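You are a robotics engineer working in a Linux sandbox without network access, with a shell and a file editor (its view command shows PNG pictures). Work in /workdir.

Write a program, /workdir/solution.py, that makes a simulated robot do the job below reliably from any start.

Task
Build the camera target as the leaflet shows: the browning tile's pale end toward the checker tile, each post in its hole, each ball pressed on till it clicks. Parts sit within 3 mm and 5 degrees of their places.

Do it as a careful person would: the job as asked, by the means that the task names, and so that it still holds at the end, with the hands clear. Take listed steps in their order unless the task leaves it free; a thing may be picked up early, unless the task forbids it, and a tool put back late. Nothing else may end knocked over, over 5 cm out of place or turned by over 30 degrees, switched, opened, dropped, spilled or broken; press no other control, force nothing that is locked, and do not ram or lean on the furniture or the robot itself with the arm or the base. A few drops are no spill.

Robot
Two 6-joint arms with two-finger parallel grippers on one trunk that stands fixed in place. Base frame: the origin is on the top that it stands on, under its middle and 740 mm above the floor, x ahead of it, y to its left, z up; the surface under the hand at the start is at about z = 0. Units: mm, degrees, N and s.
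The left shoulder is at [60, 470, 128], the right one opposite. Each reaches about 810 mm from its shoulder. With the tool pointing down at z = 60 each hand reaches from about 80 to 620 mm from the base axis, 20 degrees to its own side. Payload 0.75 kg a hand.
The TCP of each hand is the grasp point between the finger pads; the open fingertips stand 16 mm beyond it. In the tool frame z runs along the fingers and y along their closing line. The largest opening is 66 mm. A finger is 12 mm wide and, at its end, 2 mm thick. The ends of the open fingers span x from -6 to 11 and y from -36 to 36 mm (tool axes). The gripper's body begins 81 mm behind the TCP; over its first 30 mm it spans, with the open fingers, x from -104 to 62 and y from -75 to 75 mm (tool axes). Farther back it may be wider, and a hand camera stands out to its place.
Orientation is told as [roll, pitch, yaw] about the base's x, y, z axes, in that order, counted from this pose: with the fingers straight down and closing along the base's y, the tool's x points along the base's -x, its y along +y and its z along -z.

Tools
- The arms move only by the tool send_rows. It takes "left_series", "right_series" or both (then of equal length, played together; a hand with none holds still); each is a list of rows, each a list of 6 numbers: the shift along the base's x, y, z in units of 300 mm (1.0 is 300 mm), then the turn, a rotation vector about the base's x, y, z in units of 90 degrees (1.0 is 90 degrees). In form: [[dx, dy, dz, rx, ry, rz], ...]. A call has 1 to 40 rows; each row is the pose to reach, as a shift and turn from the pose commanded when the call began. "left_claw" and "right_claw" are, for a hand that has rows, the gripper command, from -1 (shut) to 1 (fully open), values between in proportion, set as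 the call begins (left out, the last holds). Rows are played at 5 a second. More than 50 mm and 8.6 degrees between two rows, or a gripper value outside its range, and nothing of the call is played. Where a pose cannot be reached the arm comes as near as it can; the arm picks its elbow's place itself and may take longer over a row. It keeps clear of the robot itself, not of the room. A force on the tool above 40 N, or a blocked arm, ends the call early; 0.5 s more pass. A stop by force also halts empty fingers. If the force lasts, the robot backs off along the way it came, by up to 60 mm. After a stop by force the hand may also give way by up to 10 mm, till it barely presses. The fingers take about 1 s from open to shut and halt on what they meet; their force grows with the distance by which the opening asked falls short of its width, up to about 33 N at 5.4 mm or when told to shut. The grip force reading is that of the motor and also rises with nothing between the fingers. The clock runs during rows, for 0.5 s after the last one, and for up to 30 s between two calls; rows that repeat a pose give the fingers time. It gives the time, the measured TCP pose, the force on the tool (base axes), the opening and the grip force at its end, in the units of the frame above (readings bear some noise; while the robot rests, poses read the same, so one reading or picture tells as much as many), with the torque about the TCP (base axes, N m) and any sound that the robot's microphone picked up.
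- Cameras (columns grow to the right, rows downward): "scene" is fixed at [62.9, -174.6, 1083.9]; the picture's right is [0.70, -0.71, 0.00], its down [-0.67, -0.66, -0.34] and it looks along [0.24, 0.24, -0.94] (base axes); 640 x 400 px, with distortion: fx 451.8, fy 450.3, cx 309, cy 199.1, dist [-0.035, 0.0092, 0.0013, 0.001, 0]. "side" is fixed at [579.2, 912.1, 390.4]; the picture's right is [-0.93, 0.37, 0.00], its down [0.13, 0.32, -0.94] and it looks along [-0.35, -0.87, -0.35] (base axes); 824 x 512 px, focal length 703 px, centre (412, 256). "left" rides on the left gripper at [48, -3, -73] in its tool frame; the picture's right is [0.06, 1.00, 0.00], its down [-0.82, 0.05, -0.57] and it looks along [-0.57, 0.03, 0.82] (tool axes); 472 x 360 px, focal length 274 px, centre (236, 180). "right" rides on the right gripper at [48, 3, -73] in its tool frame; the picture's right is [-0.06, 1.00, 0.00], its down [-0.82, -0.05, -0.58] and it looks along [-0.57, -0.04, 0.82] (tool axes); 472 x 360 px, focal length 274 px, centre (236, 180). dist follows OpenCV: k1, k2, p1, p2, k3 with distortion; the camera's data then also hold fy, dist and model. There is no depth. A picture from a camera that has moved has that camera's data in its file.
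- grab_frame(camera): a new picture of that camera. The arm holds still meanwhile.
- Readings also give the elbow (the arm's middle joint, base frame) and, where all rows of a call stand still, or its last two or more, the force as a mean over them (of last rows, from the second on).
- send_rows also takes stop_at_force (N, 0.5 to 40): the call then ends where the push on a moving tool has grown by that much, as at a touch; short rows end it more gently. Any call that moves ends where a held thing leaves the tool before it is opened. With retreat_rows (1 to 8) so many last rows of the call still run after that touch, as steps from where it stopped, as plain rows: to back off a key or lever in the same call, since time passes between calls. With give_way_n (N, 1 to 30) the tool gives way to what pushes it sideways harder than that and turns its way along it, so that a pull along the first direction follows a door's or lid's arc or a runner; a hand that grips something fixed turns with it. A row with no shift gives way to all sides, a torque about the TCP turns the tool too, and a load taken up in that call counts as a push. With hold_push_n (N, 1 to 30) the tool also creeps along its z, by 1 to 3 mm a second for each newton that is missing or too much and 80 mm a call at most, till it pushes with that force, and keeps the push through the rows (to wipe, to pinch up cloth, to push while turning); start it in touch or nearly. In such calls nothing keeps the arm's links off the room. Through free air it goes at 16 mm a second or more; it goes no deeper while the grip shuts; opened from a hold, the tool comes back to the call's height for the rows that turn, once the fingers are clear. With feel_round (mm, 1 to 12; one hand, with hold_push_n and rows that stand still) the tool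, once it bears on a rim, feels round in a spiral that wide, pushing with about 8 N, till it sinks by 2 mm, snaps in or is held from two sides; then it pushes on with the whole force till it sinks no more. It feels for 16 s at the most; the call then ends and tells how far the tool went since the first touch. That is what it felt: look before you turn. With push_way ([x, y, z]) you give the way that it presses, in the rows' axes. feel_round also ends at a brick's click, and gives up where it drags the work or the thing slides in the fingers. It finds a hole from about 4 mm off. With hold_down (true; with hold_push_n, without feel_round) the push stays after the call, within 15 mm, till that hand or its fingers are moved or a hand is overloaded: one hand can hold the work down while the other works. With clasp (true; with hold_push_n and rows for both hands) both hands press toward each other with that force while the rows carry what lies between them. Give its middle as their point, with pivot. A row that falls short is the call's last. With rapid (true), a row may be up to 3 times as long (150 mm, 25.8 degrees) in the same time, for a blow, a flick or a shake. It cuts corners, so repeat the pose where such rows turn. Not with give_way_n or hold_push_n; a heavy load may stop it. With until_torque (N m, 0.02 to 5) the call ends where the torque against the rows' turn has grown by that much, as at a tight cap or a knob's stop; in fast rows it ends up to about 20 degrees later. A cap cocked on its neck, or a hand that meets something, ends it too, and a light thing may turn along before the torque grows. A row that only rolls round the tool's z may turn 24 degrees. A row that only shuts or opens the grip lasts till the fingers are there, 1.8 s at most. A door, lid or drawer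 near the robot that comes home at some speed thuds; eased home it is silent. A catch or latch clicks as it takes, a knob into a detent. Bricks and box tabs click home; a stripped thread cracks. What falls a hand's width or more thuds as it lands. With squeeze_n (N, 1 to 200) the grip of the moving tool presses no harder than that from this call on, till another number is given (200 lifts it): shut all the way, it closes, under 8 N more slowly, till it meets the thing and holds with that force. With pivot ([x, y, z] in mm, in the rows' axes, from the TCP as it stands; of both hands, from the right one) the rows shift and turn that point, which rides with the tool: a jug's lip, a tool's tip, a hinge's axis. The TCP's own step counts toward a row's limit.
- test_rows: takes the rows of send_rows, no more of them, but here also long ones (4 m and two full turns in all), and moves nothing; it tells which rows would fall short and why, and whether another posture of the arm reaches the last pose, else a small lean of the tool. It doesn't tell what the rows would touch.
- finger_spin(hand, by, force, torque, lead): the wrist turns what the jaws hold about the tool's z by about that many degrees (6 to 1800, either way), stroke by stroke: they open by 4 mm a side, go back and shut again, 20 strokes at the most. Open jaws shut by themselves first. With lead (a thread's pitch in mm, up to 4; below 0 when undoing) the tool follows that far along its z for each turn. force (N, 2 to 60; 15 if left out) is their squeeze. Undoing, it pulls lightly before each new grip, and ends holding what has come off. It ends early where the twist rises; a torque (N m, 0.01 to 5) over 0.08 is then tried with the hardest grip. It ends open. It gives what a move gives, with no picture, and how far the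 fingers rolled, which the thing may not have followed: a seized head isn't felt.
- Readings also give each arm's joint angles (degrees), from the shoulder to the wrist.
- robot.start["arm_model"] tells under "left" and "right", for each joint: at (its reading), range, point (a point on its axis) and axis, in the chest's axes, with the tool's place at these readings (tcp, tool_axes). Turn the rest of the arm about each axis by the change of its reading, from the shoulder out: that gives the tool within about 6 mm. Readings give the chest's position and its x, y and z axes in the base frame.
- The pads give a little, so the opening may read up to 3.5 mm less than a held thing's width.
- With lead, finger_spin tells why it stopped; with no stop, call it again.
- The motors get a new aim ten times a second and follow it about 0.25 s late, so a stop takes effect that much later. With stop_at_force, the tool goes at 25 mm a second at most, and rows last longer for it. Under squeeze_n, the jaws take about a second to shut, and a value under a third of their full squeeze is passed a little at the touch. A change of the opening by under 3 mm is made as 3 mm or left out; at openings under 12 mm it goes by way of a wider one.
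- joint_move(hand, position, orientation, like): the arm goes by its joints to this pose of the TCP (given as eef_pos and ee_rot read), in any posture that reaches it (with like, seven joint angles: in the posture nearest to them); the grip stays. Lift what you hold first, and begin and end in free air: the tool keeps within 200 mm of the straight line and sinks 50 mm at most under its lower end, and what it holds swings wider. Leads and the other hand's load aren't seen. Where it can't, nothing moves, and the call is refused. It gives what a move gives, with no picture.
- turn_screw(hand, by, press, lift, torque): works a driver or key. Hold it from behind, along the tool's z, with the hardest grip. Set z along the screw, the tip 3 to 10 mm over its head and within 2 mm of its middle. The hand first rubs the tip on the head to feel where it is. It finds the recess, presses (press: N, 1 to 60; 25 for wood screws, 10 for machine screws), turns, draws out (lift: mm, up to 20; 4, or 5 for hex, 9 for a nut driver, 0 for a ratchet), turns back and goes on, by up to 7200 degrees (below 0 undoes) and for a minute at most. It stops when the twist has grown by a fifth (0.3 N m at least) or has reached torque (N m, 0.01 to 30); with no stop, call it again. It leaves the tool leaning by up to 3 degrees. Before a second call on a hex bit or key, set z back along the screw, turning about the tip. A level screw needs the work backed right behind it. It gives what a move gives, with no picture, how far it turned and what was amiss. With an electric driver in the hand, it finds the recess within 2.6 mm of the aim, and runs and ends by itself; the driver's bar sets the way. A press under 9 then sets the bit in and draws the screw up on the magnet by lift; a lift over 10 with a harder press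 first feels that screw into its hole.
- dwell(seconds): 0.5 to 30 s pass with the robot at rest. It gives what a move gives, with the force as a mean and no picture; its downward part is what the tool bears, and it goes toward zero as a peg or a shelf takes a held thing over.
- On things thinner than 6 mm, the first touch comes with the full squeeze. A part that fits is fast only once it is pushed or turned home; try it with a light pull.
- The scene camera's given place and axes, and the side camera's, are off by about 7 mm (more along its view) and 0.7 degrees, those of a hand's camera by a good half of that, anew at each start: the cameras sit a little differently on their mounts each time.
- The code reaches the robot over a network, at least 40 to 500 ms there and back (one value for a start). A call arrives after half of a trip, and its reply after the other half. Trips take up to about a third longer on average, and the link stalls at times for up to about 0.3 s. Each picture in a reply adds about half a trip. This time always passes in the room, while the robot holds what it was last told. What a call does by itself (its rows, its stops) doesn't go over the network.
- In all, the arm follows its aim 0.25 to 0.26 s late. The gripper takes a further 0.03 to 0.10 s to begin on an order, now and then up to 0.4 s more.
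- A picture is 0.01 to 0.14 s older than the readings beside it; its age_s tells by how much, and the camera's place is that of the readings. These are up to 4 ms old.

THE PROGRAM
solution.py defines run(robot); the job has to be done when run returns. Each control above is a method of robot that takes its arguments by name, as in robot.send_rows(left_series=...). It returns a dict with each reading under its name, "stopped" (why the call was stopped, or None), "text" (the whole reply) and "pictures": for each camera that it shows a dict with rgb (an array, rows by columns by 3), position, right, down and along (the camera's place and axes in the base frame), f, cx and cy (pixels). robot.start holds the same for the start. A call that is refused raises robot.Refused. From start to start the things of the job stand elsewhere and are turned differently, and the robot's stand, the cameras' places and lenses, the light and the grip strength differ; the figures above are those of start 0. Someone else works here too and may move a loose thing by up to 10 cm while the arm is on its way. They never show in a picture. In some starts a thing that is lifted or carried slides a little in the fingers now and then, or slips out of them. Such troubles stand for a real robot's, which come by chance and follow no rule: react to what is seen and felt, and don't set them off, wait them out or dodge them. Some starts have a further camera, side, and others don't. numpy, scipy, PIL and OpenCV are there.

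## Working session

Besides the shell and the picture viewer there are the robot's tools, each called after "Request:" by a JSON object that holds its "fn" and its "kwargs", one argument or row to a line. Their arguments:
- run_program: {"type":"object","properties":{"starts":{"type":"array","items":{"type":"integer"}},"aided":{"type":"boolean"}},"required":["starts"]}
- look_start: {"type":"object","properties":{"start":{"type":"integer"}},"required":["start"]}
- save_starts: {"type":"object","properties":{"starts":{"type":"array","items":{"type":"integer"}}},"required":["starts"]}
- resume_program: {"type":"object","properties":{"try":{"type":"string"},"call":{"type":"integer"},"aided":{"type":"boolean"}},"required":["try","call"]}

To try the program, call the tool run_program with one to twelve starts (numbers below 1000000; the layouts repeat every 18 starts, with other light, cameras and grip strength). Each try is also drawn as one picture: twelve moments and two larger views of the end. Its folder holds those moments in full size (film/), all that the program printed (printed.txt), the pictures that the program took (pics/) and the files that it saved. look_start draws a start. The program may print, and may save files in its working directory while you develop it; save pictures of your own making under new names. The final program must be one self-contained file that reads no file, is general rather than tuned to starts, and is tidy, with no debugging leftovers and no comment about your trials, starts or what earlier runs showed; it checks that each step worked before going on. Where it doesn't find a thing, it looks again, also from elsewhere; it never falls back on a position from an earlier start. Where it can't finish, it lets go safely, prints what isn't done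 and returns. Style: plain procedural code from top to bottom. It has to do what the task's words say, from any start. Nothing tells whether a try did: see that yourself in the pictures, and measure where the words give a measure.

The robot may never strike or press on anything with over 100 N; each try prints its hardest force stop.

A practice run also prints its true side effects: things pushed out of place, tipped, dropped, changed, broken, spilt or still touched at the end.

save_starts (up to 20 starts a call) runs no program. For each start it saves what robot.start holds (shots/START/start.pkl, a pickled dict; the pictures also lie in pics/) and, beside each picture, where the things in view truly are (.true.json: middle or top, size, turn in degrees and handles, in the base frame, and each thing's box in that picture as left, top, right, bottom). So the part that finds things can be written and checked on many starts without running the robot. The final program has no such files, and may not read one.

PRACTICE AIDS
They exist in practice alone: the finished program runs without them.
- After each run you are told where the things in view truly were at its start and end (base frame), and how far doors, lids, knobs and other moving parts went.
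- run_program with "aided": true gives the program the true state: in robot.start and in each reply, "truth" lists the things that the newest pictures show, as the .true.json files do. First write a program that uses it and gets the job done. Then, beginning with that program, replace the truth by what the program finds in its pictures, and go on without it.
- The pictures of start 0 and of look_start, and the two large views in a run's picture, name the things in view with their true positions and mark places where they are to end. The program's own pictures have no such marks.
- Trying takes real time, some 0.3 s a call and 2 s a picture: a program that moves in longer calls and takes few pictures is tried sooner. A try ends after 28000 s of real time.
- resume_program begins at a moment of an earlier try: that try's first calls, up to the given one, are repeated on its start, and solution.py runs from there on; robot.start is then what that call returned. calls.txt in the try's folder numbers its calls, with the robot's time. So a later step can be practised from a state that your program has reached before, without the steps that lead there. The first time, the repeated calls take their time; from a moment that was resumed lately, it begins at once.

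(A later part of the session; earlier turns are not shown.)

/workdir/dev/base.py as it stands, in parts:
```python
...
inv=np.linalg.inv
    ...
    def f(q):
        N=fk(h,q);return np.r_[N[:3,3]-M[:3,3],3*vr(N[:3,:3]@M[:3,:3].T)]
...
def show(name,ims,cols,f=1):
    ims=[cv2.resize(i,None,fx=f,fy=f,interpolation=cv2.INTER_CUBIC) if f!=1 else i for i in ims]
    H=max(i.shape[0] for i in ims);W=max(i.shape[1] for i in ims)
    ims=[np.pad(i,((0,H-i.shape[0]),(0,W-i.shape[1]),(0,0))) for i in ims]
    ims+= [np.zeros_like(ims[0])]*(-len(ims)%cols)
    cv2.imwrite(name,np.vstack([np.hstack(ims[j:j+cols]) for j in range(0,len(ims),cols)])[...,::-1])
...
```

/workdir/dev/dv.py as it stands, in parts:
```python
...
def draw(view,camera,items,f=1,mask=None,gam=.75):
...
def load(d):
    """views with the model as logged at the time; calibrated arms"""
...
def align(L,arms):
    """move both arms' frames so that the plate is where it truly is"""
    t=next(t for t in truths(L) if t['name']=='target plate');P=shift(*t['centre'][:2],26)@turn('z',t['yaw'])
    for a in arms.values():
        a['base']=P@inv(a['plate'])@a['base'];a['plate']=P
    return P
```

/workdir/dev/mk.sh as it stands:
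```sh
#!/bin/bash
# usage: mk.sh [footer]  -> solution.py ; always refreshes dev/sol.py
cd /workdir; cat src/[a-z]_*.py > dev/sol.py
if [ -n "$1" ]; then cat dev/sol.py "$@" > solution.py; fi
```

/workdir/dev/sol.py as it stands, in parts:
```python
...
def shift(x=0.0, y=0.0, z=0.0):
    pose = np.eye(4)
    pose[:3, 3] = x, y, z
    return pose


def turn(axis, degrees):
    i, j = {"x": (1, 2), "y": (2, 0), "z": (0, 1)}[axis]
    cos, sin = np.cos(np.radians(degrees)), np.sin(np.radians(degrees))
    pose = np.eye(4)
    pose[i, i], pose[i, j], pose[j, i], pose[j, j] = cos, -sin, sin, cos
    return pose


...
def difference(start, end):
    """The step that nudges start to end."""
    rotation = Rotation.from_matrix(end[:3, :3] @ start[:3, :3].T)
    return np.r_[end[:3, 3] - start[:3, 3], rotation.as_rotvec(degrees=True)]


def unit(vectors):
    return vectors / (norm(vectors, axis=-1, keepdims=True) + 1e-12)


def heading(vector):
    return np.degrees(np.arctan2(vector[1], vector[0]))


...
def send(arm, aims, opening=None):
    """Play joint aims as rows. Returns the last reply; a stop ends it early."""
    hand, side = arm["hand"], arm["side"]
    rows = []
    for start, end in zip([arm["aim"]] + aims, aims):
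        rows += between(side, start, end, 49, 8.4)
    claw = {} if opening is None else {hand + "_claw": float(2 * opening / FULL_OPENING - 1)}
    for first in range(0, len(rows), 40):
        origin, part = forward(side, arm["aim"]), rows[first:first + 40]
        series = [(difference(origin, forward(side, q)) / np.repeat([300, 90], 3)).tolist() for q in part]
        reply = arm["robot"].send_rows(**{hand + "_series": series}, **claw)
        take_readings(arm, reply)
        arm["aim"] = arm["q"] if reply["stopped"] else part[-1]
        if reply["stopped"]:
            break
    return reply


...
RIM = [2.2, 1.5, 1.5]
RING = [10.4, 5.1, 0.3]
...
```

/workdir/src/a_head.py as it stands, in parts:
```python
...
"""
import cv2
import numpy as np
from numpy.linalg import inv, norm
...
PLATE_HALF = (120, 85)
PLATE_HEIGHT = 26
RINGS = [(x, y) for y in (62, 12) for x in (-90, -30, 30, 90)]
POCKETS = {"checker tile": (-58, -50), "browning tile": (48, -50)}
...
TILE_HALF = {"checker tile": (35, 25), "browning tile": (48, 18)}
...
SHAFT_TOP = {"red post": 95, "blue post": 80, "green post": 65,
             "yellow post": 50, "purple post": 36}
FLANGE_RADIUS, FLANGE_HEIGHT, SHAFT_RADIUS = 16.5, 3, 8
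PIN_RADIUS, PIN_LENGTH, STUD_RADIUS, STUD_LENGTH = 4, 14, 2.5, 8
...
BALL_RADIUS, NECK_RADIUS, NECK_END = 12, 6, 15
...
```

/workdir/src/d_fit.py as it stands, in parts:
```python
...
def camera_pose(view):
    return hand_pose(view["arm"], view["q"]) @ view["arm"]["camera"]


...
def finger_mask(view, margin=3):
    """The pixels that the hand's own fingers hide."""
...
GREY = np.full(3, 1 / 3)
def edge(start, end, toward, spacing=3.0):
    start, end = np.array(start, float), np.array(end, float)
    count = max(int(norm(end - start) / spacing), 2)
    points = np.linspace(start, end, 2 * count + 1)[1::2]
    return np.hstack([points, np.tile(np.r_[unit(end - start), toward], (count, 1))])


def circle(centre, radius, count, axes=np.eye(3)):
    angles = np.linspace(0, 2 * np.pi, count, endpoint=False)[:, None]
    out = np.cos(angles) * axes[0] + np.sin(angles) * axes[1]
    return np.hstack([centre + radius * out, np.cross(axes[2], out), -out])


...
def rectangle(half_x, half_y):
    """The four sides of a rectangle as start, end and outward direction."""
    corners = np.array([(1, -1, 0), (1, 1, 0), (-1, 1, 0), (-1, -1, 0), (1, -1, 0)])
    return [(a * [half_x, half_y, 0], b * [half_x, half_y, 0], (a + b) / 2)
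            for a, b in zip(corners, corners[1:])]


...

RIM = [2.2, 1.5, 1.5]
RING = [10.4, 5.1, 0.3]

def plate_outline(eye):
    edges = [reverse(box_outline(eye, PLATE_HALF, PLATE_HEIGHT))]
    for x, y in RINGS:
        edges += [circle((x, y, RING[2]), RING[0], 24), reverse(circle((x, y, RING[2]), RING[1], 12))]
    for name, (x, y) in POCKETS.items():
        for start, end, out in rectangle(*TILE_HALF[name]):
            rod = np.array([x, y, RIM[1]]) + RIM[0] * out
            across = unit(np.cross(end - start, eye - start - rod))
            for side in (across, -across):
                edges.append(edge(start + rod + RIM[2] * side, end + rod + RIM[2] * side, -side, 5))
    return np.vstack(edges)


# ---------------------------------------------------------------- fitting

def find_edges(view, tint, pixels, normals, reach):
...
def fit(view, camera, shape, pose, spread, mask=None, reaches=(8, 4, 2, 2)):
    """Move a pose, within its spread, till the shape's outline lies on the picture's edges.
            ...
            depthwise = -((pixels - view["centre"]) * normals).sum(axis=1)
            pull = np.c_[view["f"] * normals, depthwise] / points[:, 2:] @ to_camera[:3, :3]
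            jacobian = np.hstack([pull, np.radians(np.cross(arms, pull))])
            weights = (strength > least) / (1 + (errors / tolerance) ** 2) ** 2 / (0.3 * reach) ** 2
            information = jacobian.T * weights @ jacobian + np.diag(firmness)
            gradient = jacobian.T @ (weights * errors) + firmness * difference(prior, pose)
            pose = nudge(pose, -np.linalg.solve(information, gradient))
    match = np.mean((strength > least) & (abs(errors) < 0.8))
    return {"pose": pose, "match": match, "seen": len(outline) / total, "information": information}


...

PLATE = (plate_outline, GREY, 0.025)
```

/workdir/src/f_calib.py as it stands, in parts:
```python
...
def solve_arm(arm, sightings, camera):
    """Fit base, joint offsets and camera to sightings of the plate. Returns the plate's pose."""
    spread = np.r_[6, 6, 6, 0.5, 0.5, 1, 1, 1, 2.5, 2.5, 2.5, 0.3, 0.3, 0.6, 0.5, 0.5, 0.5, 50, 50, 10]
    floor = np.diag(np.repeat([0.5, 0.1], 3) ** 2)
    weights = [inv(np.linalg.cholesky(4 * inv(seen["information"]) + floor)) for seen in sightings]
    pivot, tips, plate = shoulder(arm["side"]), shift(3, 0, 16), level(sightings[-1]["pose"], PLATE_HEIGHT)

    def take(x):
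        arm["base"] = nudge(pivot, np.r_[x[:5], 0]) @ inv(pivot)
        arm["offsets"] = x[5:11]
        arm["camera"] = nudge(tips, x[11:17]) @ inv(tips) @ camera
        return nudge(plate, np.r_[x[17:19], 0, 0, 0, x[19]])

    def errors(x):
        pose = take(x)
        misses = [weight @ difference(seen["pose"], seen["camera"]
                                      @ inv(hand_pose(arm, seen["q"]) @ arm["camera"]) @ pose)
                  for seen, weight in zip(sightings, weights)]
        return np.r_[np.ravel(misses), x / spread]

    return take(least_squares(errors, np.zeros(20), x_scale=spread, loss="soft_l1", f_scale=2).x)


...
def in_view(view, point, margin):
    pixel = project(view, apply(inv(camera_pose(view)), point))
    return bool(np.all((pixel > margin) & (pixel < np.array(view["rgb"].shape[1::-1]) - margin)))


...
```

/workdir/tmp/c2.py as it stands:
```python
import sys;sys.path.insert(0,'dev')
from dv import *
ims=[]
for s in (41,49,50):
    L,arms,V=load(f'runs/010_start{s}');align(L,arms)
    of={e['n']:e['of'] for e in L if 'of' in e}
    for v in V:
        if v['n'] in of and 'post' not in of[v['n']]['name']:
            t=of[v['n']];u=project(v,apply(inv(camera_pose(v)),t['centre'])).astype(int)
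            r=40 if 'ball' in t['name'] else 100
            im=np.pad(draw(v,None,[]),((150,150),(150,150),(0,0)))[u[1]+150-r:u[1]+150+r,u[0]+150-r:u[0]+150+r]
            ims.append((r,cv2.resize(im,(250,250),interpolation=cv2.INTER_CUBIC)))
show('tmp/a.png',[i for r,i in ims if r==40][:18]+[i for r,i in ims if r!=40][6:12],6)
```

View /workdir/tmp/a.png

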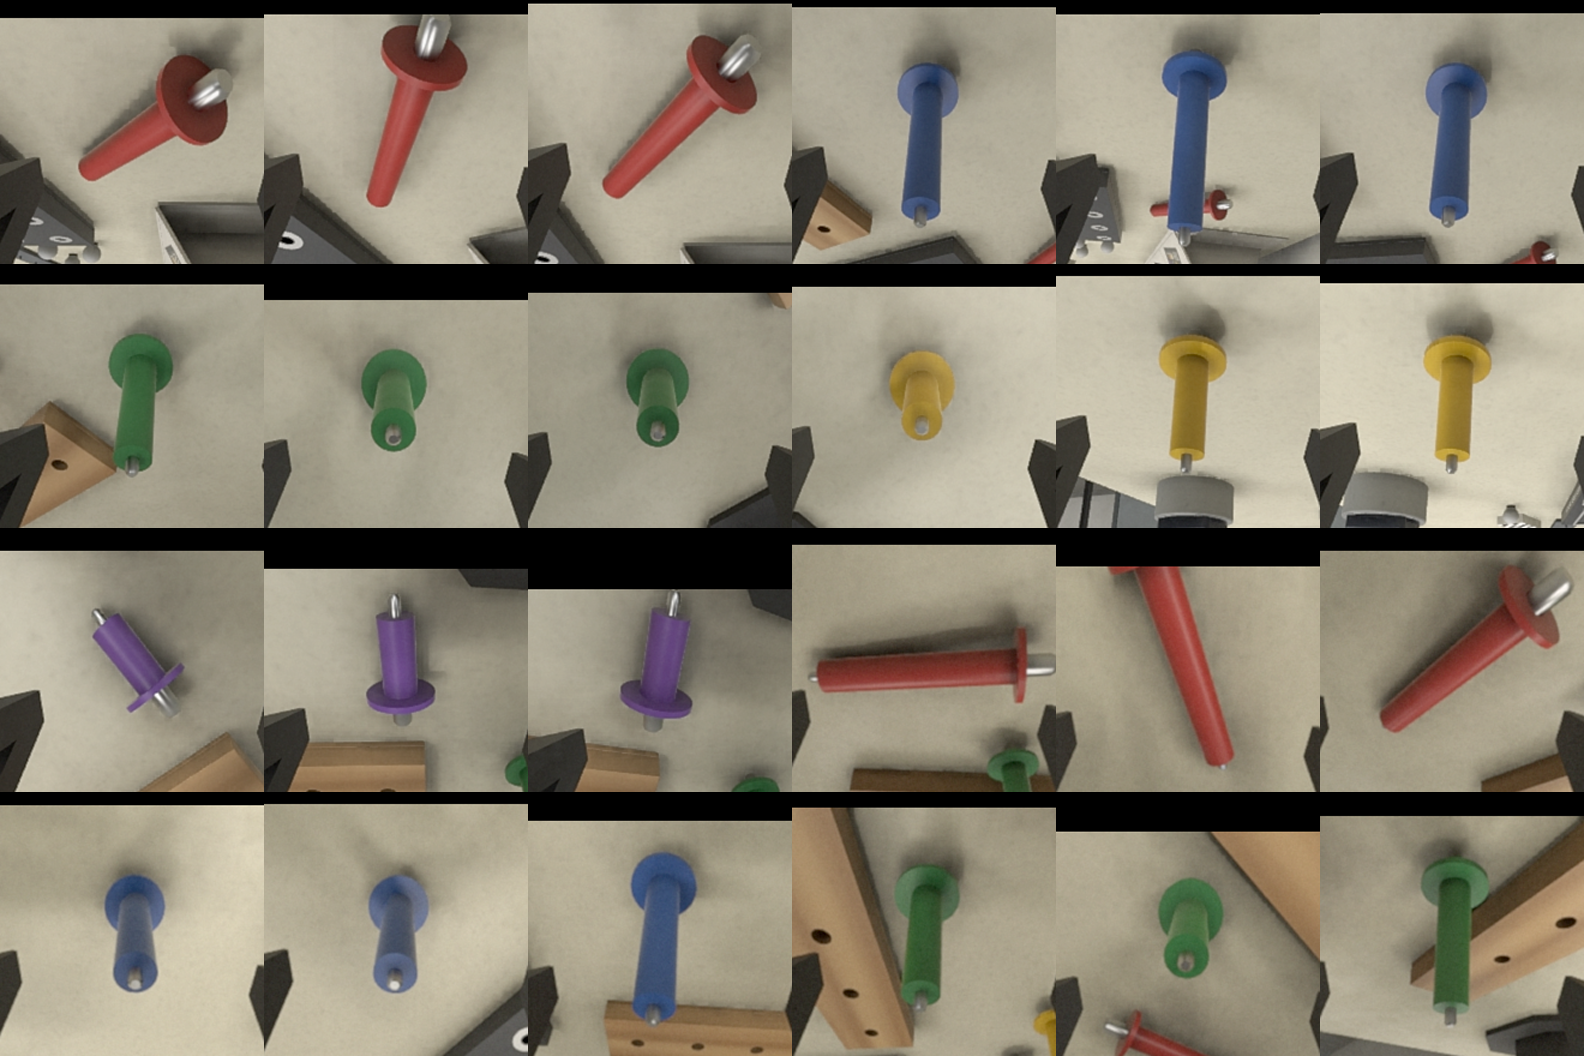

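```bash
cd /workdir && sed -i 's/^            r=40/            if not in_view(v,t["centre"],0): continue\n            r=40/' tmp/c2.py && python3 tmp/c2.py && echo ok
```

```text
ok
```

View /workdir/tmp/a.png

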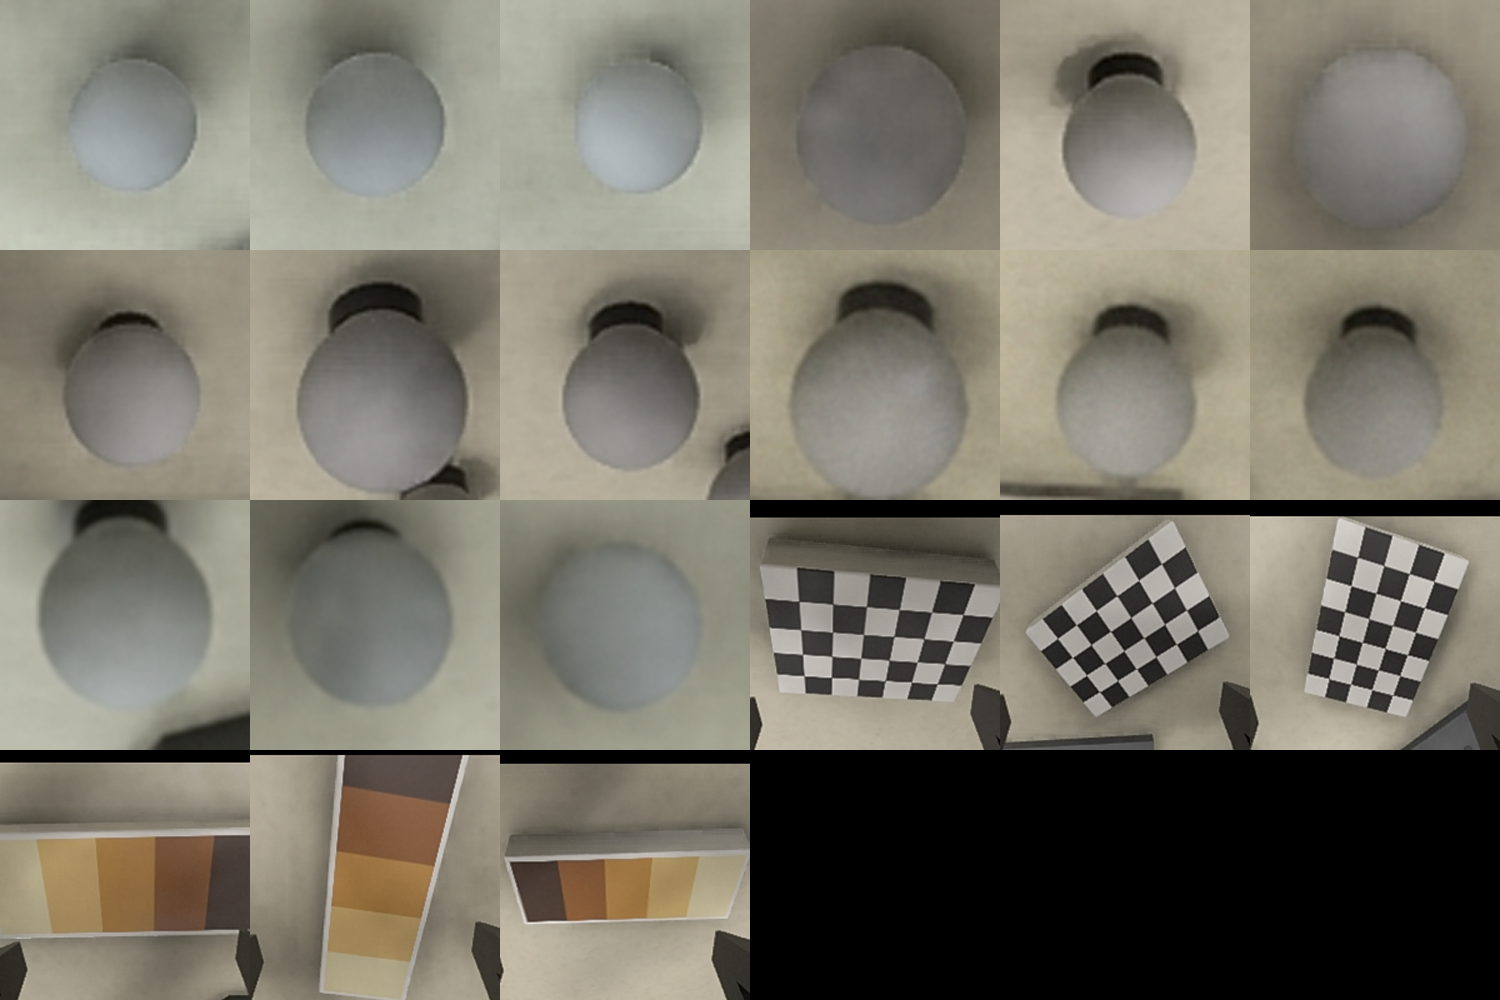

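```bash
cd /workdir && python3 - <<'E'
s=open('src/d_fit.py').read()
s=s.replace('''# ---------------------------------------------------------------- fitting
''','''def checker_outline(eye):
    edges = []
    for i in range(7):
        for j in range(5):
            if (i + j) % 2:
                centre = np.array([10 * i - 30, 10 * j - 20, 0])
                edges += [edge(centre + 0.8 * start + out, centre + 0.8 * end + out, out)
                          for start, end, out in rectangle(5, 5)]
    return np.vstack(edges)


BORDER = [1.5, 1.5]


def browning_outline(eye):
    half_x, half_y = np.array(TILE_HALF["browning tile"]) - BORDER
    edges = [edge(start, end, out) for start, end, out in rectangle(half_x, half_y)]
    edges += [edge((x, -half_y, 0), (x, half_y, 0), (-1, 0, 0)) for x in np.linspace(-half_x, half_x, 6)[1:-1]]
    return np.vstack(edges)


def post_cylinders(name):
    """Flange, shaft, pin and stud, each as radius, lowest and highest z."""
    top = SHAFT_TOP[name]
    return [(FLANGE_RADIUS, 0, FLANGE_HEIGHT), (SHAFT_RADIUS, FLANGE_HEIGHT, top),
            (PIN_RADIUS, -PIN_LENGTH, 0), (STUD_RADIUS, top, top + STUD_LENGTH)]


def pierced(eye, points, radius, low, high):
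    """Whether the lines of sight through the points meet a cylinder about the z axis."""
    rays = points - eye + 1e-9
    near, far = np.sort((np.array([[low], [high]]) - eye[2]) / rays[:, 2], axis=0)
    nearest = np.clip(-(rays[:, :2] @ eye[:2]) / (rays[:, :2] ** 2).sum(axis=1), near, far)
    return norm(eye[:2] + nearest[:, None] * rays[:, :2], axis=1) < radius


def post_outline(name, eye):
    """The silhouette of a post's coloured part."""
    cylinders, edges = post_cylinders(name), []
    for radius, low, high in cylinders[:2]:
        edges += [circle((0, 0, z), radius, int(4 * radius)) for z in (low, high)]
        graze = np.degrees(np.arccos(min(radius / norm(eye[:2]), 1)))
        for angle in heading(eye) + np.array([-graze, graze]):
            out = radius * turn("z", angle)[:3, 0]
            edges.append(edge(out + [0, 0, low], out + [0, 0, high], -out, 2))
    outline = np.vstack(edges)
    for radius, low, high in cylinders:
        outline = outline[~pierced(eye, outline[:, :3], radius - 0.01, low + 0.01, high - 0.01)]
    inside = np.clip(outline[:, 2], FLANGE_HEIGHT / 2, SHAFT_TOP[name] - 5)[:, None] * [0, 0, 1]
    outline[:, 6:] = unit(inside - outline[:, :3])
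    return outline


def ball_outline(eye):
    sight, sine = unit(eye), BALL_RADIUS / norm(eye)
    across = unit(np.cross(sight, [0.01, 0.02, 1]))
    return circle(BALL_RADIUS * sine * sight, BALL_RADIUS * np.sqrt(1 - sine ** 2), 48,
                  [across, np.cross(sight, across), sight])


# A shape is an outline, the mix of colours that rises across it, and the least such rise.
SHAPES = {"plate": (plate_outline, GREY, 0.025),
          "checker tile": (checker_outline, GREY, 0.06),
          "browning tile": (browning_outline, np.array([0, 0.4, 0.6]), 0.02),
          "ball": (ball_outline, np.array([-0.5, -0.5, 1]), 0.004)}
TINTS = {"red post": (1, -0.7, -0.3), "blue post": (-0.7, -0.3, 1), "green post": (-0.7, 1, -0.3),
         "yellow post": (0.4, 0.6, -1), "purple post": (0.2, -1, 0.8)}
SHAPES.update({name: (partial(post_outline, name), np.array(tint), 0.015) for name, tint in TINTS.items()})


# ---------------------------------------------------------------- fitting
''')
s=s.replace('''

PLATE = (plate_outline, GREY, 0.025)
''','')
s=s.replace('''    return {"pose": pose, "match": match, "seen": len(outline) / total, "information": information}''','''    return {"pose": pose, "match": match, "seen": len(outline) / total, "information": information, "errors": errors[strength > least]}''')
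open('src/d_fit.py','w').write(s)
s=open('src/f_calib.py').read().replace('PLATE,','SHAPES["plate"],')
open('src/f_calib.py','w').write(s)
s=open('src/a_head.py').read().replace('import cv2\n','from functools import partial\n\nimport cv2\n')
open('src/a_head.py','w').write(s)
E
dev/mk.sh; cat > tmp/g1.py <<'E'
import sys;sys.path.insert(0,'dev')
from dv import *
def true_pose(t):
    n=t['name'];P=shift(*t['centre'])@turn('z',t['yaw'])
    if n.endswith(' post'):
        if t['tilt']: return [P@turn('z',a)@turn('y',t['tilt'])@shift(z=14-t['size'][2]/2) for a in range(0,360,10)]
        return [P@shift(z=14-t['size'][2]/2)]
    if 'tile' in n: return [P@shift(z=8)@turn('z',a) for a in (0,180)]
    return [P@shift(z=1)]
D=[];ims=[]
for s in (41,49,50):
    L,arms,V=load(f'runs/010_start{s}');align(L,arms)
    of={e['n']:e['of'] for e in L if 'of' in e}
    for v in V:
        t=of.get(v['n'])
        if not t or not in_view(v,t['centre'],10): continue
        n=t['name'].replace('marker ','');C=camera_pose(v);m=finger_mask(v)
        F=[fit(v,C,SHAPES[n],P,[5,5,5,3,3,5],m,(16,8,4,2,2)) for P in true_pose(t)]
        k=int(np.argmax([f['match']*f['seen'] for f in F]));f=F[k];P=true_pose(t)[k]
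        d=difference(P,f['pose'])
        print(s,v['hand'][0],n[:6],k,'m %.2f s %.2f rms %.2f'%(f['match'],f['seen'],np.sqrt(np.mean(f['errors'].clip(-1,1)**2))),d.round(1),'sd',np.sqrt(np.diag(inv(f['information'])))[:3].round(1))
        D.append((v,C,n,f['pose'],m,f['match'],t))
pickle.dump(D,open('tmp/g1.pkl','wb'))
E
python3 tmp/g1.py | awk 'NR%2==0'
```

```text
41 l red po 26 m 0.95 s 0.97 rms 0.28 [-9.8 -1.1  1.7 -0.1 -0.4 10.3] sd [0.1 0.4 0.8]
41 l blue p 0 m 1.00 s 1.00 rms 0.16 [-4.2  0.6  3.5  0.3  0.3 -0. ] sd [0.1 0.1 0.5]
41 l blue p 0 m 0.94 s 1.00 rms 0.30 [-4.1  1.3  4.5 -0.1 -0.5  0. ] sd [0.2 0.1 0.2]
41 l green  0 m 1.00 s 1.00 rms 0.19 [-1.   1.7  1.8  0.2  0.6 -0.9] sd [0.2 0.2 0.2]
41 l yellow 0 m 0.98 s 1.00 rms 0.24 [-2.   1.5  2.4  0.3  0.5  0. ] sd [0.1 0.2 0.4]
41 l yellow 0 m 1.00 s 1.00 rms 0.20 [-1.9  2.4  2.8 -0.1  0.3 -0.1] sd [0.1 0.3 0.2]
41 l purple 0 m 0.99 s 1.00 rms 0.21 [-1.4  2.1  2.6 -0.   0.4 -0. ] sd [0.3 0.1 0.3]
41 r checke 0 m 1.00 s 1.00 rms 0.34 [0.4 1.  1.8 0.  0.1 0.2] sd [0.1 0.1 0.3]
41 r checke 0 m 0.99 s 1.00 rms 0.33 [ 1.2  1.   2.2  0.2 -0.   0.3] sd [0.3 0.1 0.2]
41 r browni 0 m 0.96 s 1.00 rms 0.32 [ 3.3  1.7  1.6 -0.8 -0.4  0.3] sd [0.2 0.4 0.3]
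41 r ball 0 m 0.96 s 1.00 rms 0.32 [ 1.3 -0.6  0.4 -0.   0.   0. ] sd [0.3 0.1 0.8]
41 r ball 0 m 0.90 s 1.00 rms 0.40 [ 2.1 -1.1  0.7  0.  -0.  -0. ] sd [0.3 0.2 0.9]
49 l red po 26 m 0.98 s 1.00 rms 0.20 [-4.7  6.   4.8  0.1 -0.6 10.1] sd [0.1 0.1 0.3]
49 l blue p 0 m 0.93 s 1.00 rms 0.34 [ 0.5 -0.4  3.3  0.7 -0.8 -0. ] sd [0.1 0.2 0.4]
49 l blue p 0 m 0.94 s 1.00 rms 0.33 [ 0.7 -0.4  3.4  0.7 -0.6  0. ] sd [0.1 0.3 0.4]
49 l green  0 m 0.95 s 1.00 rms 0.24 [ 1.6  1.3  2.8  0.1 -0.4 -0. ] sd [0.1 0.1 0.5]
49 l yellow 0 m 1.00 s 1.00 rms 0.19 [0.7 1.2 2.7 0.1 0.  0. ] sd [0.1 0.1 0.5]
49 l yellow 0 m 1.00 s 1.00 rms 0.18 [ 1.4  1.4  2.7  0.  -0.3 -0. ] sd [0.1 0.3 0.2]
49 l purple 27 m 0.99 s 1.00 rms 0.24 [  1.9  -2.2   2.4   1.2   0.  -13.2] sd [0.3 0.1 0.4]
49 r checke 0 m 0.93 s 1.00 rms 0.43 [-0.2 -0.4  3.7 -0.3  0.5  0.3] sd [0.1 0.1 0.2]
49 r checke 0 m 1.00 s 1.00 rms 0.28 [ 0.3  0.1  3.2 -0.2 -0.2  0.3] sd [0.1 0.1 0.4]
49 r browni 0 m 0.98 s 0.87 rms 0.30 [-0.7  1.5  0.9 -0.  -2.1  0.2] sd [0.1 0.1 0.2]
49 r ball 0 m 1.00 s 1.00 rms 0.20 [ 0.1 -0.4  3.3 -0.  -0.   0. ] sd [0.1 0.1 0.4]
49 r ball 0 m 0.90 s 1.00 rms 0.47 [ 1.2  0.7  0.7 -0.   0.  -0. ] sd [0.2 0.1 0.6]
49 r ball 0 m 0.81 s 1.00 rms 0.47 [ 0.8 -0.3  3.3 -0.  -0.  -0. ] sd [0.4 0.3 0.3]
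50 l red po 26 m 0.90 s 1.00 rms 0.38 [ 7.5  0.8  6.3  0.5  0.4 10. ] sd [0.4 0.1 0.5]
50 l red po 26 m 0.96 s 1.00 rms 0.26 [ 7.9  0.9  6.8  0.2  0.4 10.1] sd [0.2 0.1 0.3]
50 l blue p 0 m 0.99 s 1.00 rms 0.26 [-0.9 -0.6  4.2  0.8 -0.1 -0. ] sd [0.1 0.1 0.5]
50 l green  0 m 0.92 s 1.00 rms 0.35 [-0.1 -0.3  5.4  1.2 -0.   0. ] sd [0.1 0.2 0.3]
50 l green  0 m 0.98 s 1.00 rms 0.30 [-0.3  0.1  5.8  0.5 -0.1  0. ] sd [0.1 0.2 0.2]
50 l yellow 0 m 0.96 s 1.00 rms 0.26 [-0.2 -0.1  4.9  0.6  0.2  0. ] sd [0.3 0.1 0.2]
50 l purple 0 m 0.89 s 1.00 rms 0.38 [ 0.6 -0.3  3.5  0.9  0.4  0. ] sd [0.2 0.2 0.3]
50 l purple 0 m 0.96 s 1.00 rms 0.29 [ 0.3  0.7  3.8  0.2  0.5 -0.1] sd [0.3 0.2 0.2]
50 l ball 0 m 0.85 s 1.00 rms 0.44 [ 0.4  0.4  3.4 -0.  -0.  -0. ] sd [0.7 0.1 0.4]
50 r checke 0 m 0.98 s 1.00 rms 0.24 [0.1 0.4 2.3 0.8 0.1 0.2] sd [0.3 0.1 0.4]
50 r checke 0 m 0.99 s 1.00 rms 0.20 [-0.5 -0.2  2.   0.8  0.   0.3] sd [0.3 0.4 0.3]
50 r browni 0 m 0.90 s 1.00 rms 0.44 [ 1.2  1.2 -3.2  0.6 -1.9  0.1] sd [0.1 0.1 0.4]
50 r ball 0 m 0.75 s 1.00 rms 0.34 [ 1.8 -0.6 -1.2  0.  -0.  -0. ] sd [0.4 0.2 0.3]
50 r ball 0 m 0.94 s 1.00 rms 0.40 [ 0.9  0.4 -2.  -0.   0.   0. ] sd [0.1 0.2 0.5]
```

```bash
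cd /workdir && cat > tmp/g2.py <<'E'
import sys;sys.path.insert(0,'dev')
from dv import *
D=pickle.load(open('tmp/g1.pkl','rb'))
def cost(D):
    c=[];z=[]
    for v,C,n,P,m,mt,t in D:
        f=fit(v,C,SHAPES[n],P,[5,5,5,3,3,5],m,(3,2,2));c.append(np.mean(f['errors'].clip(-.8,.8)**2));z.append(f['pose'][2,3]-P[2,3])
    return np.sqrt(np.mean(c)),np.mean(z)
def scan(D,name,setter,vals):
    r=[]
    for x in vals: setter(x);r.append(cost(D))
    k=int(np.argmin([a for a,b in r]));setter(vals[k])
    print(name,' '.join('%g:%.3f(%.1f)'%(x,*c) for x,c in zip(vals,r)),'->',vals[k])
g=lambda n:(lambda x:setattr(sol,n,x))
PD=[d for d in D if 'post' in d[2] and d[5]>.8]
for it in range(2):
    scan(PD,'shaft r',g('SHAFT_RADIUS'),[7.5,7.75,8,8.25,8.5])
    scan(PD,'flange h',g('FLANGE_HEIGHT'),[2,2.5,3,3.5,4])
    for n in SHAFT_TOP:
        x=SHAFT_TOP[n];scan([d for d in PD if d[2]==n],n,lambda x:SHAFT_TOP.__setitem__(n,x),[x-2,x-1,x,x+1,x+2])
BD=[d for d in D if 'brown' in d[2] and d[5]>.6]
for it in range(2):
  for i in (0,1): scan(BD,'border',lambda x:BORDER.__setitem__(i,x),[.5,1,1.5,2,2.5,3])
E
python3 tmp/g2.py
```

```text
shaft r 7.5:0.417(1.7) 7.75:0.280(1.0) 8:0.239(0.0) 8.25:0.379(-0.9) 8.5:0.417(-1.2) -> 8
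flange h 2:0.288(0.6) 2.5:0.259(0.3) 3:0.239(0.0) 3.5:0.237(-0.3) 4:0.242(-0.7) -> 3.5
red post 93:0.266(-0.0) 94:0.251(-0.4) 95:0.245(-0.4) 96:0.247(-0.4) 97:0.253(-0.3) -> 95
blue post 78:0.253(0.3) 79:0.236(0.5) 80:0.232(-0.3) 81:0.241(-1.0) 82:0.267(-1.7) -> 80
green post 63:0.254(-0.0) 64:0.242(0.3) 65:0.227(-0.3) 66:0.228(-1.1) 67:0.260(-1.5) -> 65
yellow post 48:0.248(-0.1) 49:0.275(-0.3) 50:0.210(-0.3) 51:0.224(-1.2) 52:0.249(-1.2) -> 50
purple post 34:0.294(-0.2) 35:0.285(-0.3) 36:0.266(-0.2) 37:0.241(-1.3) 38:0.259(-1.2) -> 37
shaft r 7.5:0.426(1.3) 7.75:0.310(0.5) 8:0.231(-0.5) 8.25:0.347(-1.4) 8.5:0.417(-1.9) -> 8
flange h 2:0.292(0.5) 2.5:0.265(0.1) 3:0.242(-0.2) 3.5:0.231(-0.5) 4:0.244(-0.8) -> 3.5
red post 93:0.266(-0.0) 94:0.251(-0.4) 95:0.245(-0.4) 96:0.247(-0.4) 97:0.253(-0.3) -> 95
blue post 78:0.253(0.3) 79:0.236(0.5) 80:0.232(-0.3) 81:0.241(-1.0) 82:0.267(-1.7) -> 80
green post 63:0.254(-0.0) 64:0.242(0.3) 65:0.227(-0.3) 66:0.228(-1.1) 67:0.260(-1.5) -> 65
yellow post 48:0.248(-0.1) 49:0.275(-0.3) 50:0.210(-0.3) 51:0.224(-1.2) 52:0.249(-1.2) -> 50
purple post 35:0.285(-0.3) 36:0.266(-0.2) 37:0.241(-1.3) 38:0.259(-1.2) 39:0.247(-0.6) -> 37
border 0.5:0.202(-1.5) 1:0.239(-0.7) 1.5:0.309(0.0) 2:0.356(0.8) 2.5:0.391(1.5) 3:0.412(2.2) -> 0.5
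border 0.5:0.383(-2.9) 1:0.348(-2.6) 1.5:0.202(-1.5) 2:0.319(-0.3) 2.5:0.366(-0.1) 3:0.226(-1.2) -> 1.5
border 0.5:0.202(-1.5) 1:0.239(-0.7) 1.5:0.309(0.0) 2:0.356(0.8) 2.5:0.391(1.5) 3:0.412(2.2) -> 0.5
border 0.5:0.383(-2.9) 1:0.348(-2.6) 1.5:0.202(-1.5) 2:0.319(-0.3) 2.5:0.366(-0.1) 3:0.226(-1.2) -> 1.5
```

```bash
cd /workdir && cat > tmp/g3.py <<'E'
import sys;sys.path.insert(0,'dev')
from dv import *
D=[]
for s in (37,39,41,43,49,50,52):
    L,arms,V=load(f'runs/010_start{s}');P=align(L,arms)
    for v in V[:30]:
        if in_view(v,P[:3,3],40):
            C=camera_pose(v);m=finger_mask(v);f=fit(v,C,SHAPES['plate'],P,[5,5,5,1,1,1],m)
            if f['match']>.7 and norm(C[:3,3]-P[:3,3])<330: D.append((v,C,'plate',f['pose'],m,f['match'],None))
print(len(D));D=D[::2]
def cost(D):
    c=[];z=[]
    for v,C,n,P,m,mt,t in D:
        f=fit(v,C,SHAPES[n],P,[5,5,5,3,3,5],m,(2,2));c.append(np.mean(f['errors'].clip(-.8,.8)**2));z.append(f['pose'][2,3]-P[2,3])
    return np.sqrt(np.mean(c)),np.mean(z)
def scan(D,name,setter,vals):
    r=[]
    for x in vals: setter(x);r.append(cost(D))
    k=int(np.argmin([a for a,b in r]));setter(vals[k])
    print(name,' '.join('%g:%.3f(%.1f)'%(x,*c) for x,c in zip(vals,r)),'->',vals[k])
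g=lambda n:(lambda x:setattr(sol,n,x))
for it in range(2):
    scan(D,'height',g('PLATE_HEIGHT'),[20,22,23,24,25,26,28])
    for nm,A,d in (('rim',RIM,.3),('ring',RING,.2)):
        for i in range(3): scan(D,nm+str(i),lambda x:A.__setitem__(i,x),list(np.round(A[i]+d*np.arange(-2,3),2)))
v,C,n,P,m,_,_=min(D,key=lambda d:norm(d[1][:3,3]-d[3][:3,3]))
E
python3 tmp/g3.py
```

```text
69
height 20:0.355(-0.0) 22:0.360(-0.0) 23:0.361(-0.0) 24:0.360(-0.0) 25:0.360(-0.0) 26:0.360(-0.0) 28:0.359(0.0) -> 20
rim0 1.6:0.388(-0.1) 1.9:0.359(0.1) 2.2:0.355(-0.0) 2.5:0.370(-0.2) 2.8:0.383(-0.3) -> 2.2
rim1 0.9:0.382(0.1) 1.2:0.370(0.1) 1.5:0.355(-0.0) 1.8:0.339(-0.1) 2.1:0.322(-0.1) -> 2.1
rim2 0.9:0.334(-0.1) 1.2:0.288(0.1) 1.5:0.322(-0.1) 1.8:0.361(-0.3) 2.1:0.385(-0.5) -> 1.2
ring0 10:0.373(0.1) 10.2:0.318(0.1) 10.4:0.288(0.1) 10.6:0.298(0.0) 10.8:0.345(0.0) -> 10.4
ring1 4.7:0.330(0.1) 4.9:0.301(0.1) 5.1:0.288(0.1) 5.3:0.295(0.1) 5.5:0.321(0.1) -> 5.1
ring2 -0.1:0.278(0.3) 0.1:0.281(0.2) 0.3:0.288(0.1) 0.5:0.298(-0.1) 0.7:0.311(-0.2) -> -0.1
height 20:0.278(0.3) 22:0.286(0.3) 23:0.287(0.3) 24:0.286(0.3) 25:0.285(0.3) 26:0.286(0.3) 28:0.285(0.3) -> 20
rim0 1.6:0.355(0.2) 1.9:0.277(0.5) 2.2:0.278(0.3) 2.5:0.342(-0.0) 2.8:0.371(-0.2) -> 1.9
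rim1 1.5:0.317(0.8) 1.8:0.297(0.7) 2.1:0.277(0.5) 2.4:0.256(0.4) 2.7:0.232(0.3) -> 2.7
rim2 0.6:0.378(-0.2) 0.9:0.300(0.1) 1.2:0.232(0.3) 1.5:0.294(0.0) 1.8:0.372(-0.2) -> 1.2
ring0 10:0.344(0.2) 10.2:0.272(0.2) 10.4:0.232(0.3) 10.6:0.244(0.2) 10.8:0.302(0.1) -> 10.4
ring1 4.7:0.287(0.3) 4.9:0.249(0.3) 5.1:0.232(0.3) 5.3:0.240(0.3) 5.5:0.274(0.2) -> 5.1
ring2 -0.5:0.255(0.5) -0.3:0.240(0.4) -0.1:0.232(0.3) 0.1:0.230(0.2) 0.3:0.234(0.1) -> 0.1
```

```bash
cd /workdir && cat >> tmp/g3.py <<'E'
E
sed -i 's/^for it in range(2):/RIM[:]=[1.9,3,1.2];RING[2]=.1\nfor it in range(3):/; s/\[20,22,23,24,25,26,28\]/[12,14,16,18,19,20,21,22]/; s/(.ring.,RING,.2)//' tmp/g3.py && cat >> tmp/g3.py <<'E'
ims=[]
for v,C,n,P,m,_,_ in sorted(D,key=lambda d:norm(d[1][:3,3]-d[3][:3,3]))[:2]:
    f=fit(v,C,SHAPES[n],P,[5,5,5,3,3,5],m);ims.append(draw(v,C,[(SHAPES[n],f['pose'])],3,gam=.6)[:800])
show('tmp/a.png',ims,1)
E
python3 tmp/g3.py | tail -5
```

```text
rim2 0.6:0.374(-0.2) 0.9:0.267(-0.2) 1.2:0.182(-0.1) 1.5:0.266(-0.2) 1.8:0.372(-0.2) -> 1.2
height 12:0.192(-0.1) 14:0.196(-0.1) 16:0.201(-0.1) 18:0.189(-0.1) 19:0.182(-0.1) 20:0.185(-0.2) 21:0.193(-0.1) 22:0.196(-0.1) -> 19
rim0 1.3:0.373(-0.1) 1.6:0.279(-0.1) 1.9:0.182(-0.1) 2.2:0.210(-0.3) 2.5:0.323(-0.4) -> 1.9
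rim1 3:0.206(0.1) 3.3:0.189(-0.0) 3.6:0.182(-0.1) 3.9:0.186(-0.2) 4.2:0.199(-0.3) -> 3.6
rim2 0.6:0.374(-0.2) 0.9:0.267(-0.2) 1.2:0.182(-0.1) 1.5:0.266(-0.2) 1.8:0.372(-0.2) -> 1.2
```

View /workdir/tmp/a.png

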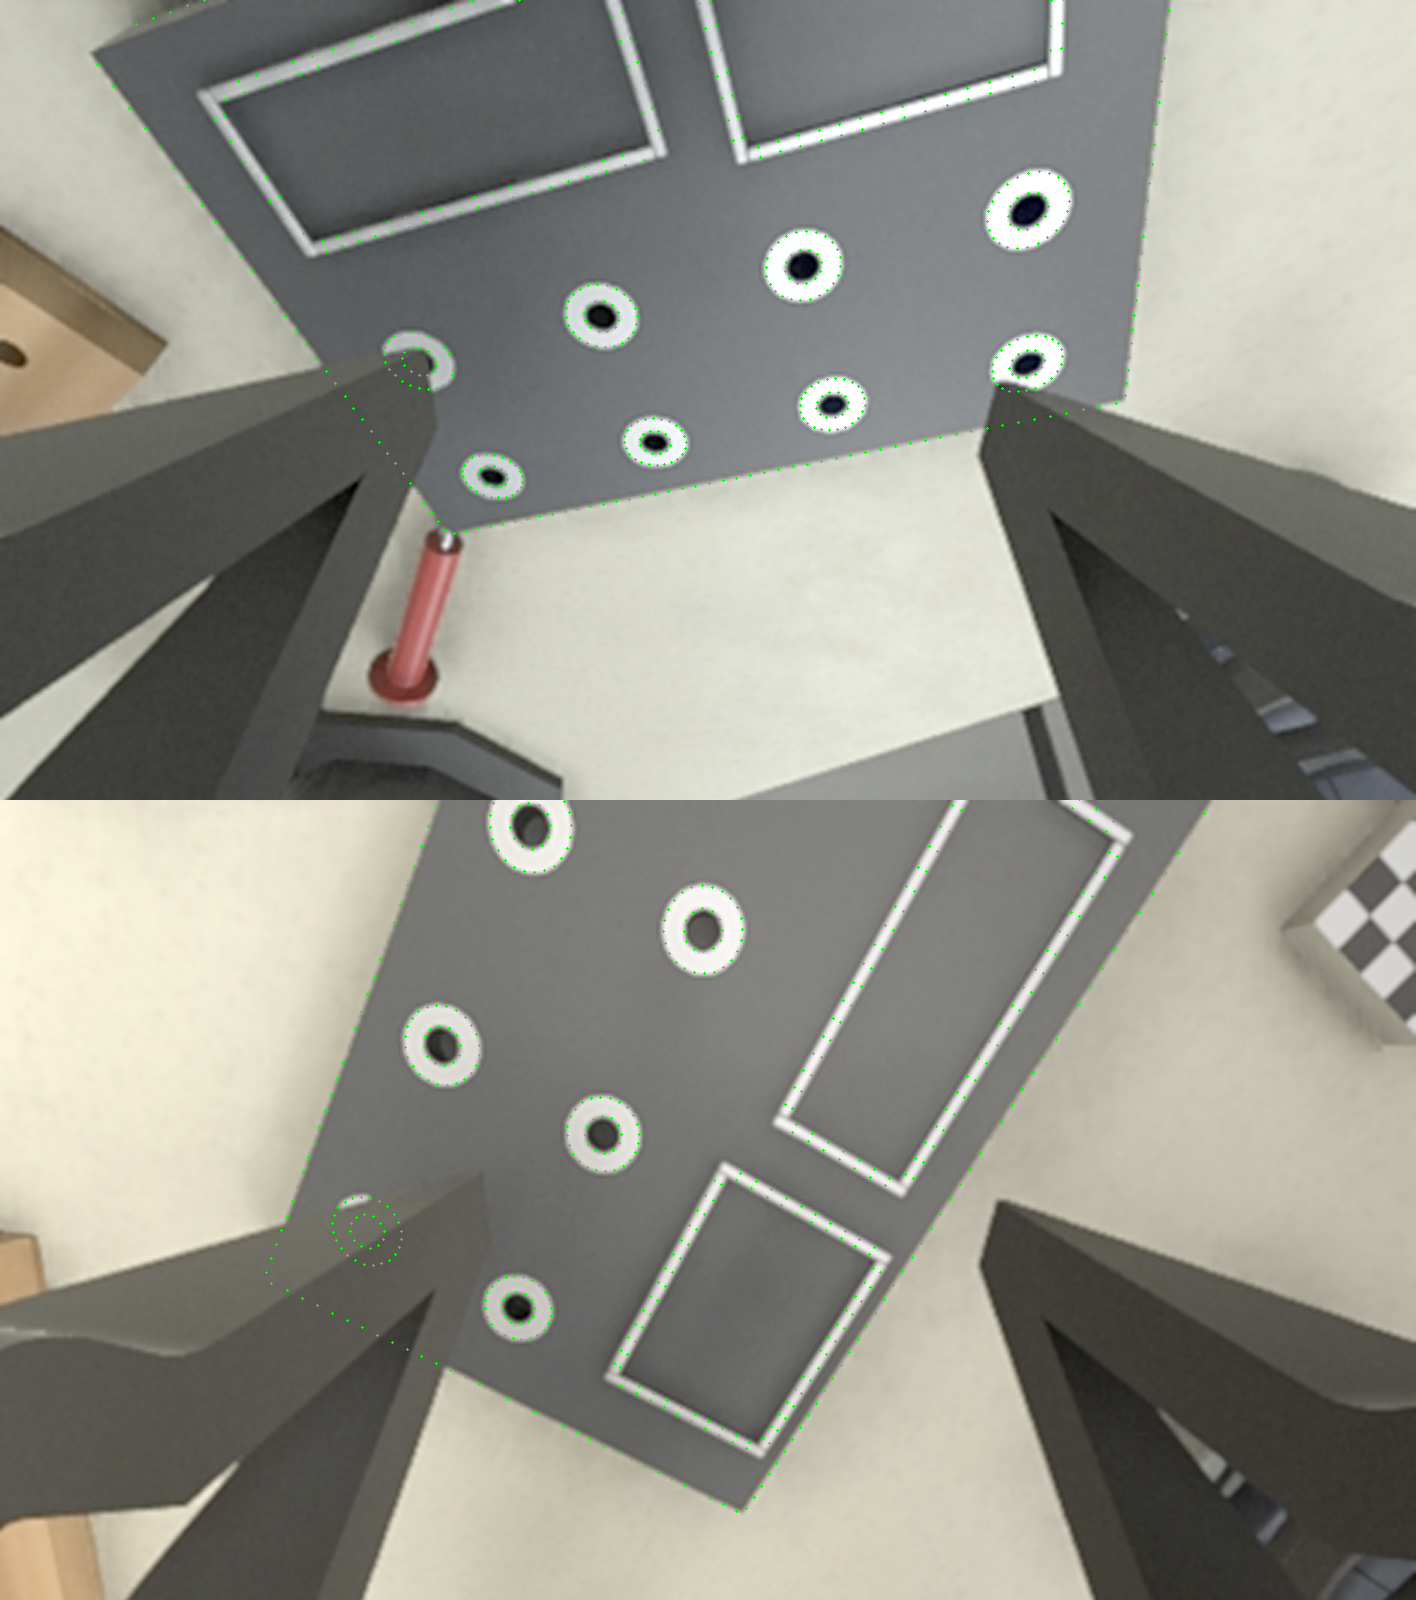

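```bash
cd /workdir && python3 - <<'E'
import re
def sub(f,a,b,c=1):
    s=open(f).read();assert a in s,(f,a);open(f,'w').write(s.replace(a,b))
sub('src/a_head.py','PLATE_HEIGHT = 26\n','PLATE_HEIGHT, PLATE_THICKNESS, RIM_HEIGHT = 22, 19.5, 4\n')
sub('src/a_head.py','"purple post": 36}','"purple post": 36.5}')
sub('src/a_head.py','16.5, 3, 8','16.5, 3.3, 8')
sub('src/d_fit.py','''RIM = [2.2, 1.5, 1.5]
RING = [10.4, 5.1, 0.3]''','''RIM = [2.0, 3.6, 1.2]
RING = [10.45, 5.1, 0.1]''')
sub('src/d_fit.py','PLATE_HALF, PLATE_HEIGHT))','PLATE_HALF, PLATE_THICKNESS))')
sub('src/d_fit.py','BORDER = [1.5, 1.5]','BORDER = [2, 2]')
sub('dev/dv.py','t[\'centre\'][:2],26)','t[\'centre\'][:2],PLATE_HEIGHT)')
E
dev/mk.sh; python3 tmp/g1.py | grep -E "brown|check" | awk '{print $1,$3,$6,$10,$11,$12,$13,$14,$15,$16,$17}' | column -c 200; grep -h -o "out of reach[^\"]\{0,200\}" runs/010_start4[12]/*.txt | head -3; python3 - <<'E'
import sys;sys.path.insert(0,'dev')
from dv import *
L=pickle.load(open('runs/010_start41/log.pkl','rb'))
for e in L:
    if e['k']=='send_rows' and ('reach' in e['r']['text'] or e['r']['stopped']): print(e['n'],len(list(e['kw'].values())[0]),repr(e['r']['text'][:420]),'\n')
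E
```

```text
113 21 'clock: 247.6\nleft_eef_pos: [290.6, 470.1, 323.5]\nleft_ee_rot: [0.1, 2.1, 0.2]\nleft_force: [0.5, -0.1, 0.2]\nleft_ft_torque: [0.03, -0.04, 0.05]\nleft_grip_width: 65.9\nleft_grasp_force: 0.0\nleft_joint angles: [0.1, -20.2, 0.0, 92.1, -0.1, 110.2, 0.2]\nleft_elbow: [13.1, 469.9, 430.1]\nright_eef_pos: [171.3, -356.7, 81.0]\nright_ee_rot: [-2.1, 1.5, 156.9]\nright_force: [1.2, 1.4, 1.6]\nright_ft_torque: [-0.12, 0.04, 0.13]\nrig' 

115 38 'clock: 250.4\nleft_eef_pos: [290.5, 470.1, 323.5]\nleft_ee_rot: [0.1, 2.1, 0.2]\nleft_force: [0.4, -0.4, 0.0]\nleft_ft_torque: [0.05, -0.04, 0.09]\nleft_grip_width: 65.9\nleft_grasp_force: 0.1\nleft_joint angles: [0.1, -20.2, 0.0, 92.1, -0.1, 110.2, 0.1]\nleft_elbow: [11.8, 470.0, 430.0]\nright_eef_pos: [164.3, -353.4, 96.9]\nright_ee_rot: [0.7, 1.2, -135.6]\nright_force: [0.6, 0.0, -2.1]\nright_ft_torque: [-0.04, 0.1, -0.13]\nri' 

117 40 'clock: 251.7\nleft_eef_pos: [290.5, 470.1, 323.5]\nleft_ee_rot: [0.1, 2.1, 0.2]\nleft_force: [1.5, -0.6, -0.1]\nleft_ft_torque: [-0.03, -0.05, 0.02]\nleft_grip_width: 65.9\nleft_grasp_force: 0.2\nleft_joint angles: [0.1, -20.2, 0.0, 92.1, -0.1, 110.2, 0.1]\nleft_elbow: [11.8, 470.0, 430.0]\nright_eef_pos: [163.6, -352.8, 97.8]\nright_ee_rot: [1.0, 1.0, -134.7]\nright_force: [-0.3, -3.1, -3.5]\nright_ft_torque: [0.08, 0.03, -0.03' 

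120 40 'clock: 255.4\nleft_eef_pos: [290.5, 470.1, 323.5]\nleft_ee_rot: [0.1, 2.1, 0.2]\nleft_force: [0.7, -0.3, -0.7]\nleft_ft_torque: [-0.03, 0.02, 0.04]\nleft_grip_width: 65.9\nleft_grasp_force: 0.1\nleft_joint angles: [0.0, -20.2, 0.0, 92.1, -0.1, 110.2, 0.1]\nleft_elbow: [11.8, 470.0, 430.0]\nright_eef_pos: [152.3, -360.2, 49.9]\nright_ee_rot: [0.8, 2.0, -133.4]\nright_force: [1.4, 4.3, 0.2]\nright_ft_torque: [0.04, -0.12, -0.05]\nr' 

122 40 'clock: 256.6\nleft_eef_pos: [290.5, 470.2, 323.6]\nleft_ee_rot: [0.1, 2.1, 0.2]\nleft_force: [0.6, 0.1, 0.6]\nleft_ft_torque: [-0.02, -0.01, 0.05]\nleft_grip_width: 65.9\nleft_grasp_force: 0.0\nleft_joint angles: [0.0, -20.2, 0.0, 92.1, -0.1, 110.2, 0.1]\nleft_elbow: [11.8, 470.0, 430.0]\nright_eef_pos: [150.9, -362.6, 49.6]\nright_ee_rot: [1.0, 2.1, -132.9]\nright_force: [4.4, 3.2, -0.7]\nright_ft_torque: [0.14, -0.05, -0.15]\nr' 

123 18 'clock: 259.9\nleft_eef_pos: [290.3, 470.4, 323.7]\nleft_ee_rot: [0.1, 2.0, 0.2]\nleft_force: [0.6, 0.1, -0.2]\nleft_ft_torque: [0.01, 0.0, -0.01]\nleft_grip_width: 65.9\nleft_grasp_force: 0.0\nleft_joint angles: [0.0, -20.2, 0.0, 92.1, -0.1, 110.2, 0.1]\nleft_elbow: [11.8, 470.0, 430.0]\nright_eef_pos: [236.1, -262.8, 25.7]\nright_ee_rot: [-15.0, 12.4, 140.9]\nright_force: [-0.5, 3.1, -0.1]\nright_ft_torque: [-0.27, 0.07, -0.05]' 
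bash: column: command not found
```

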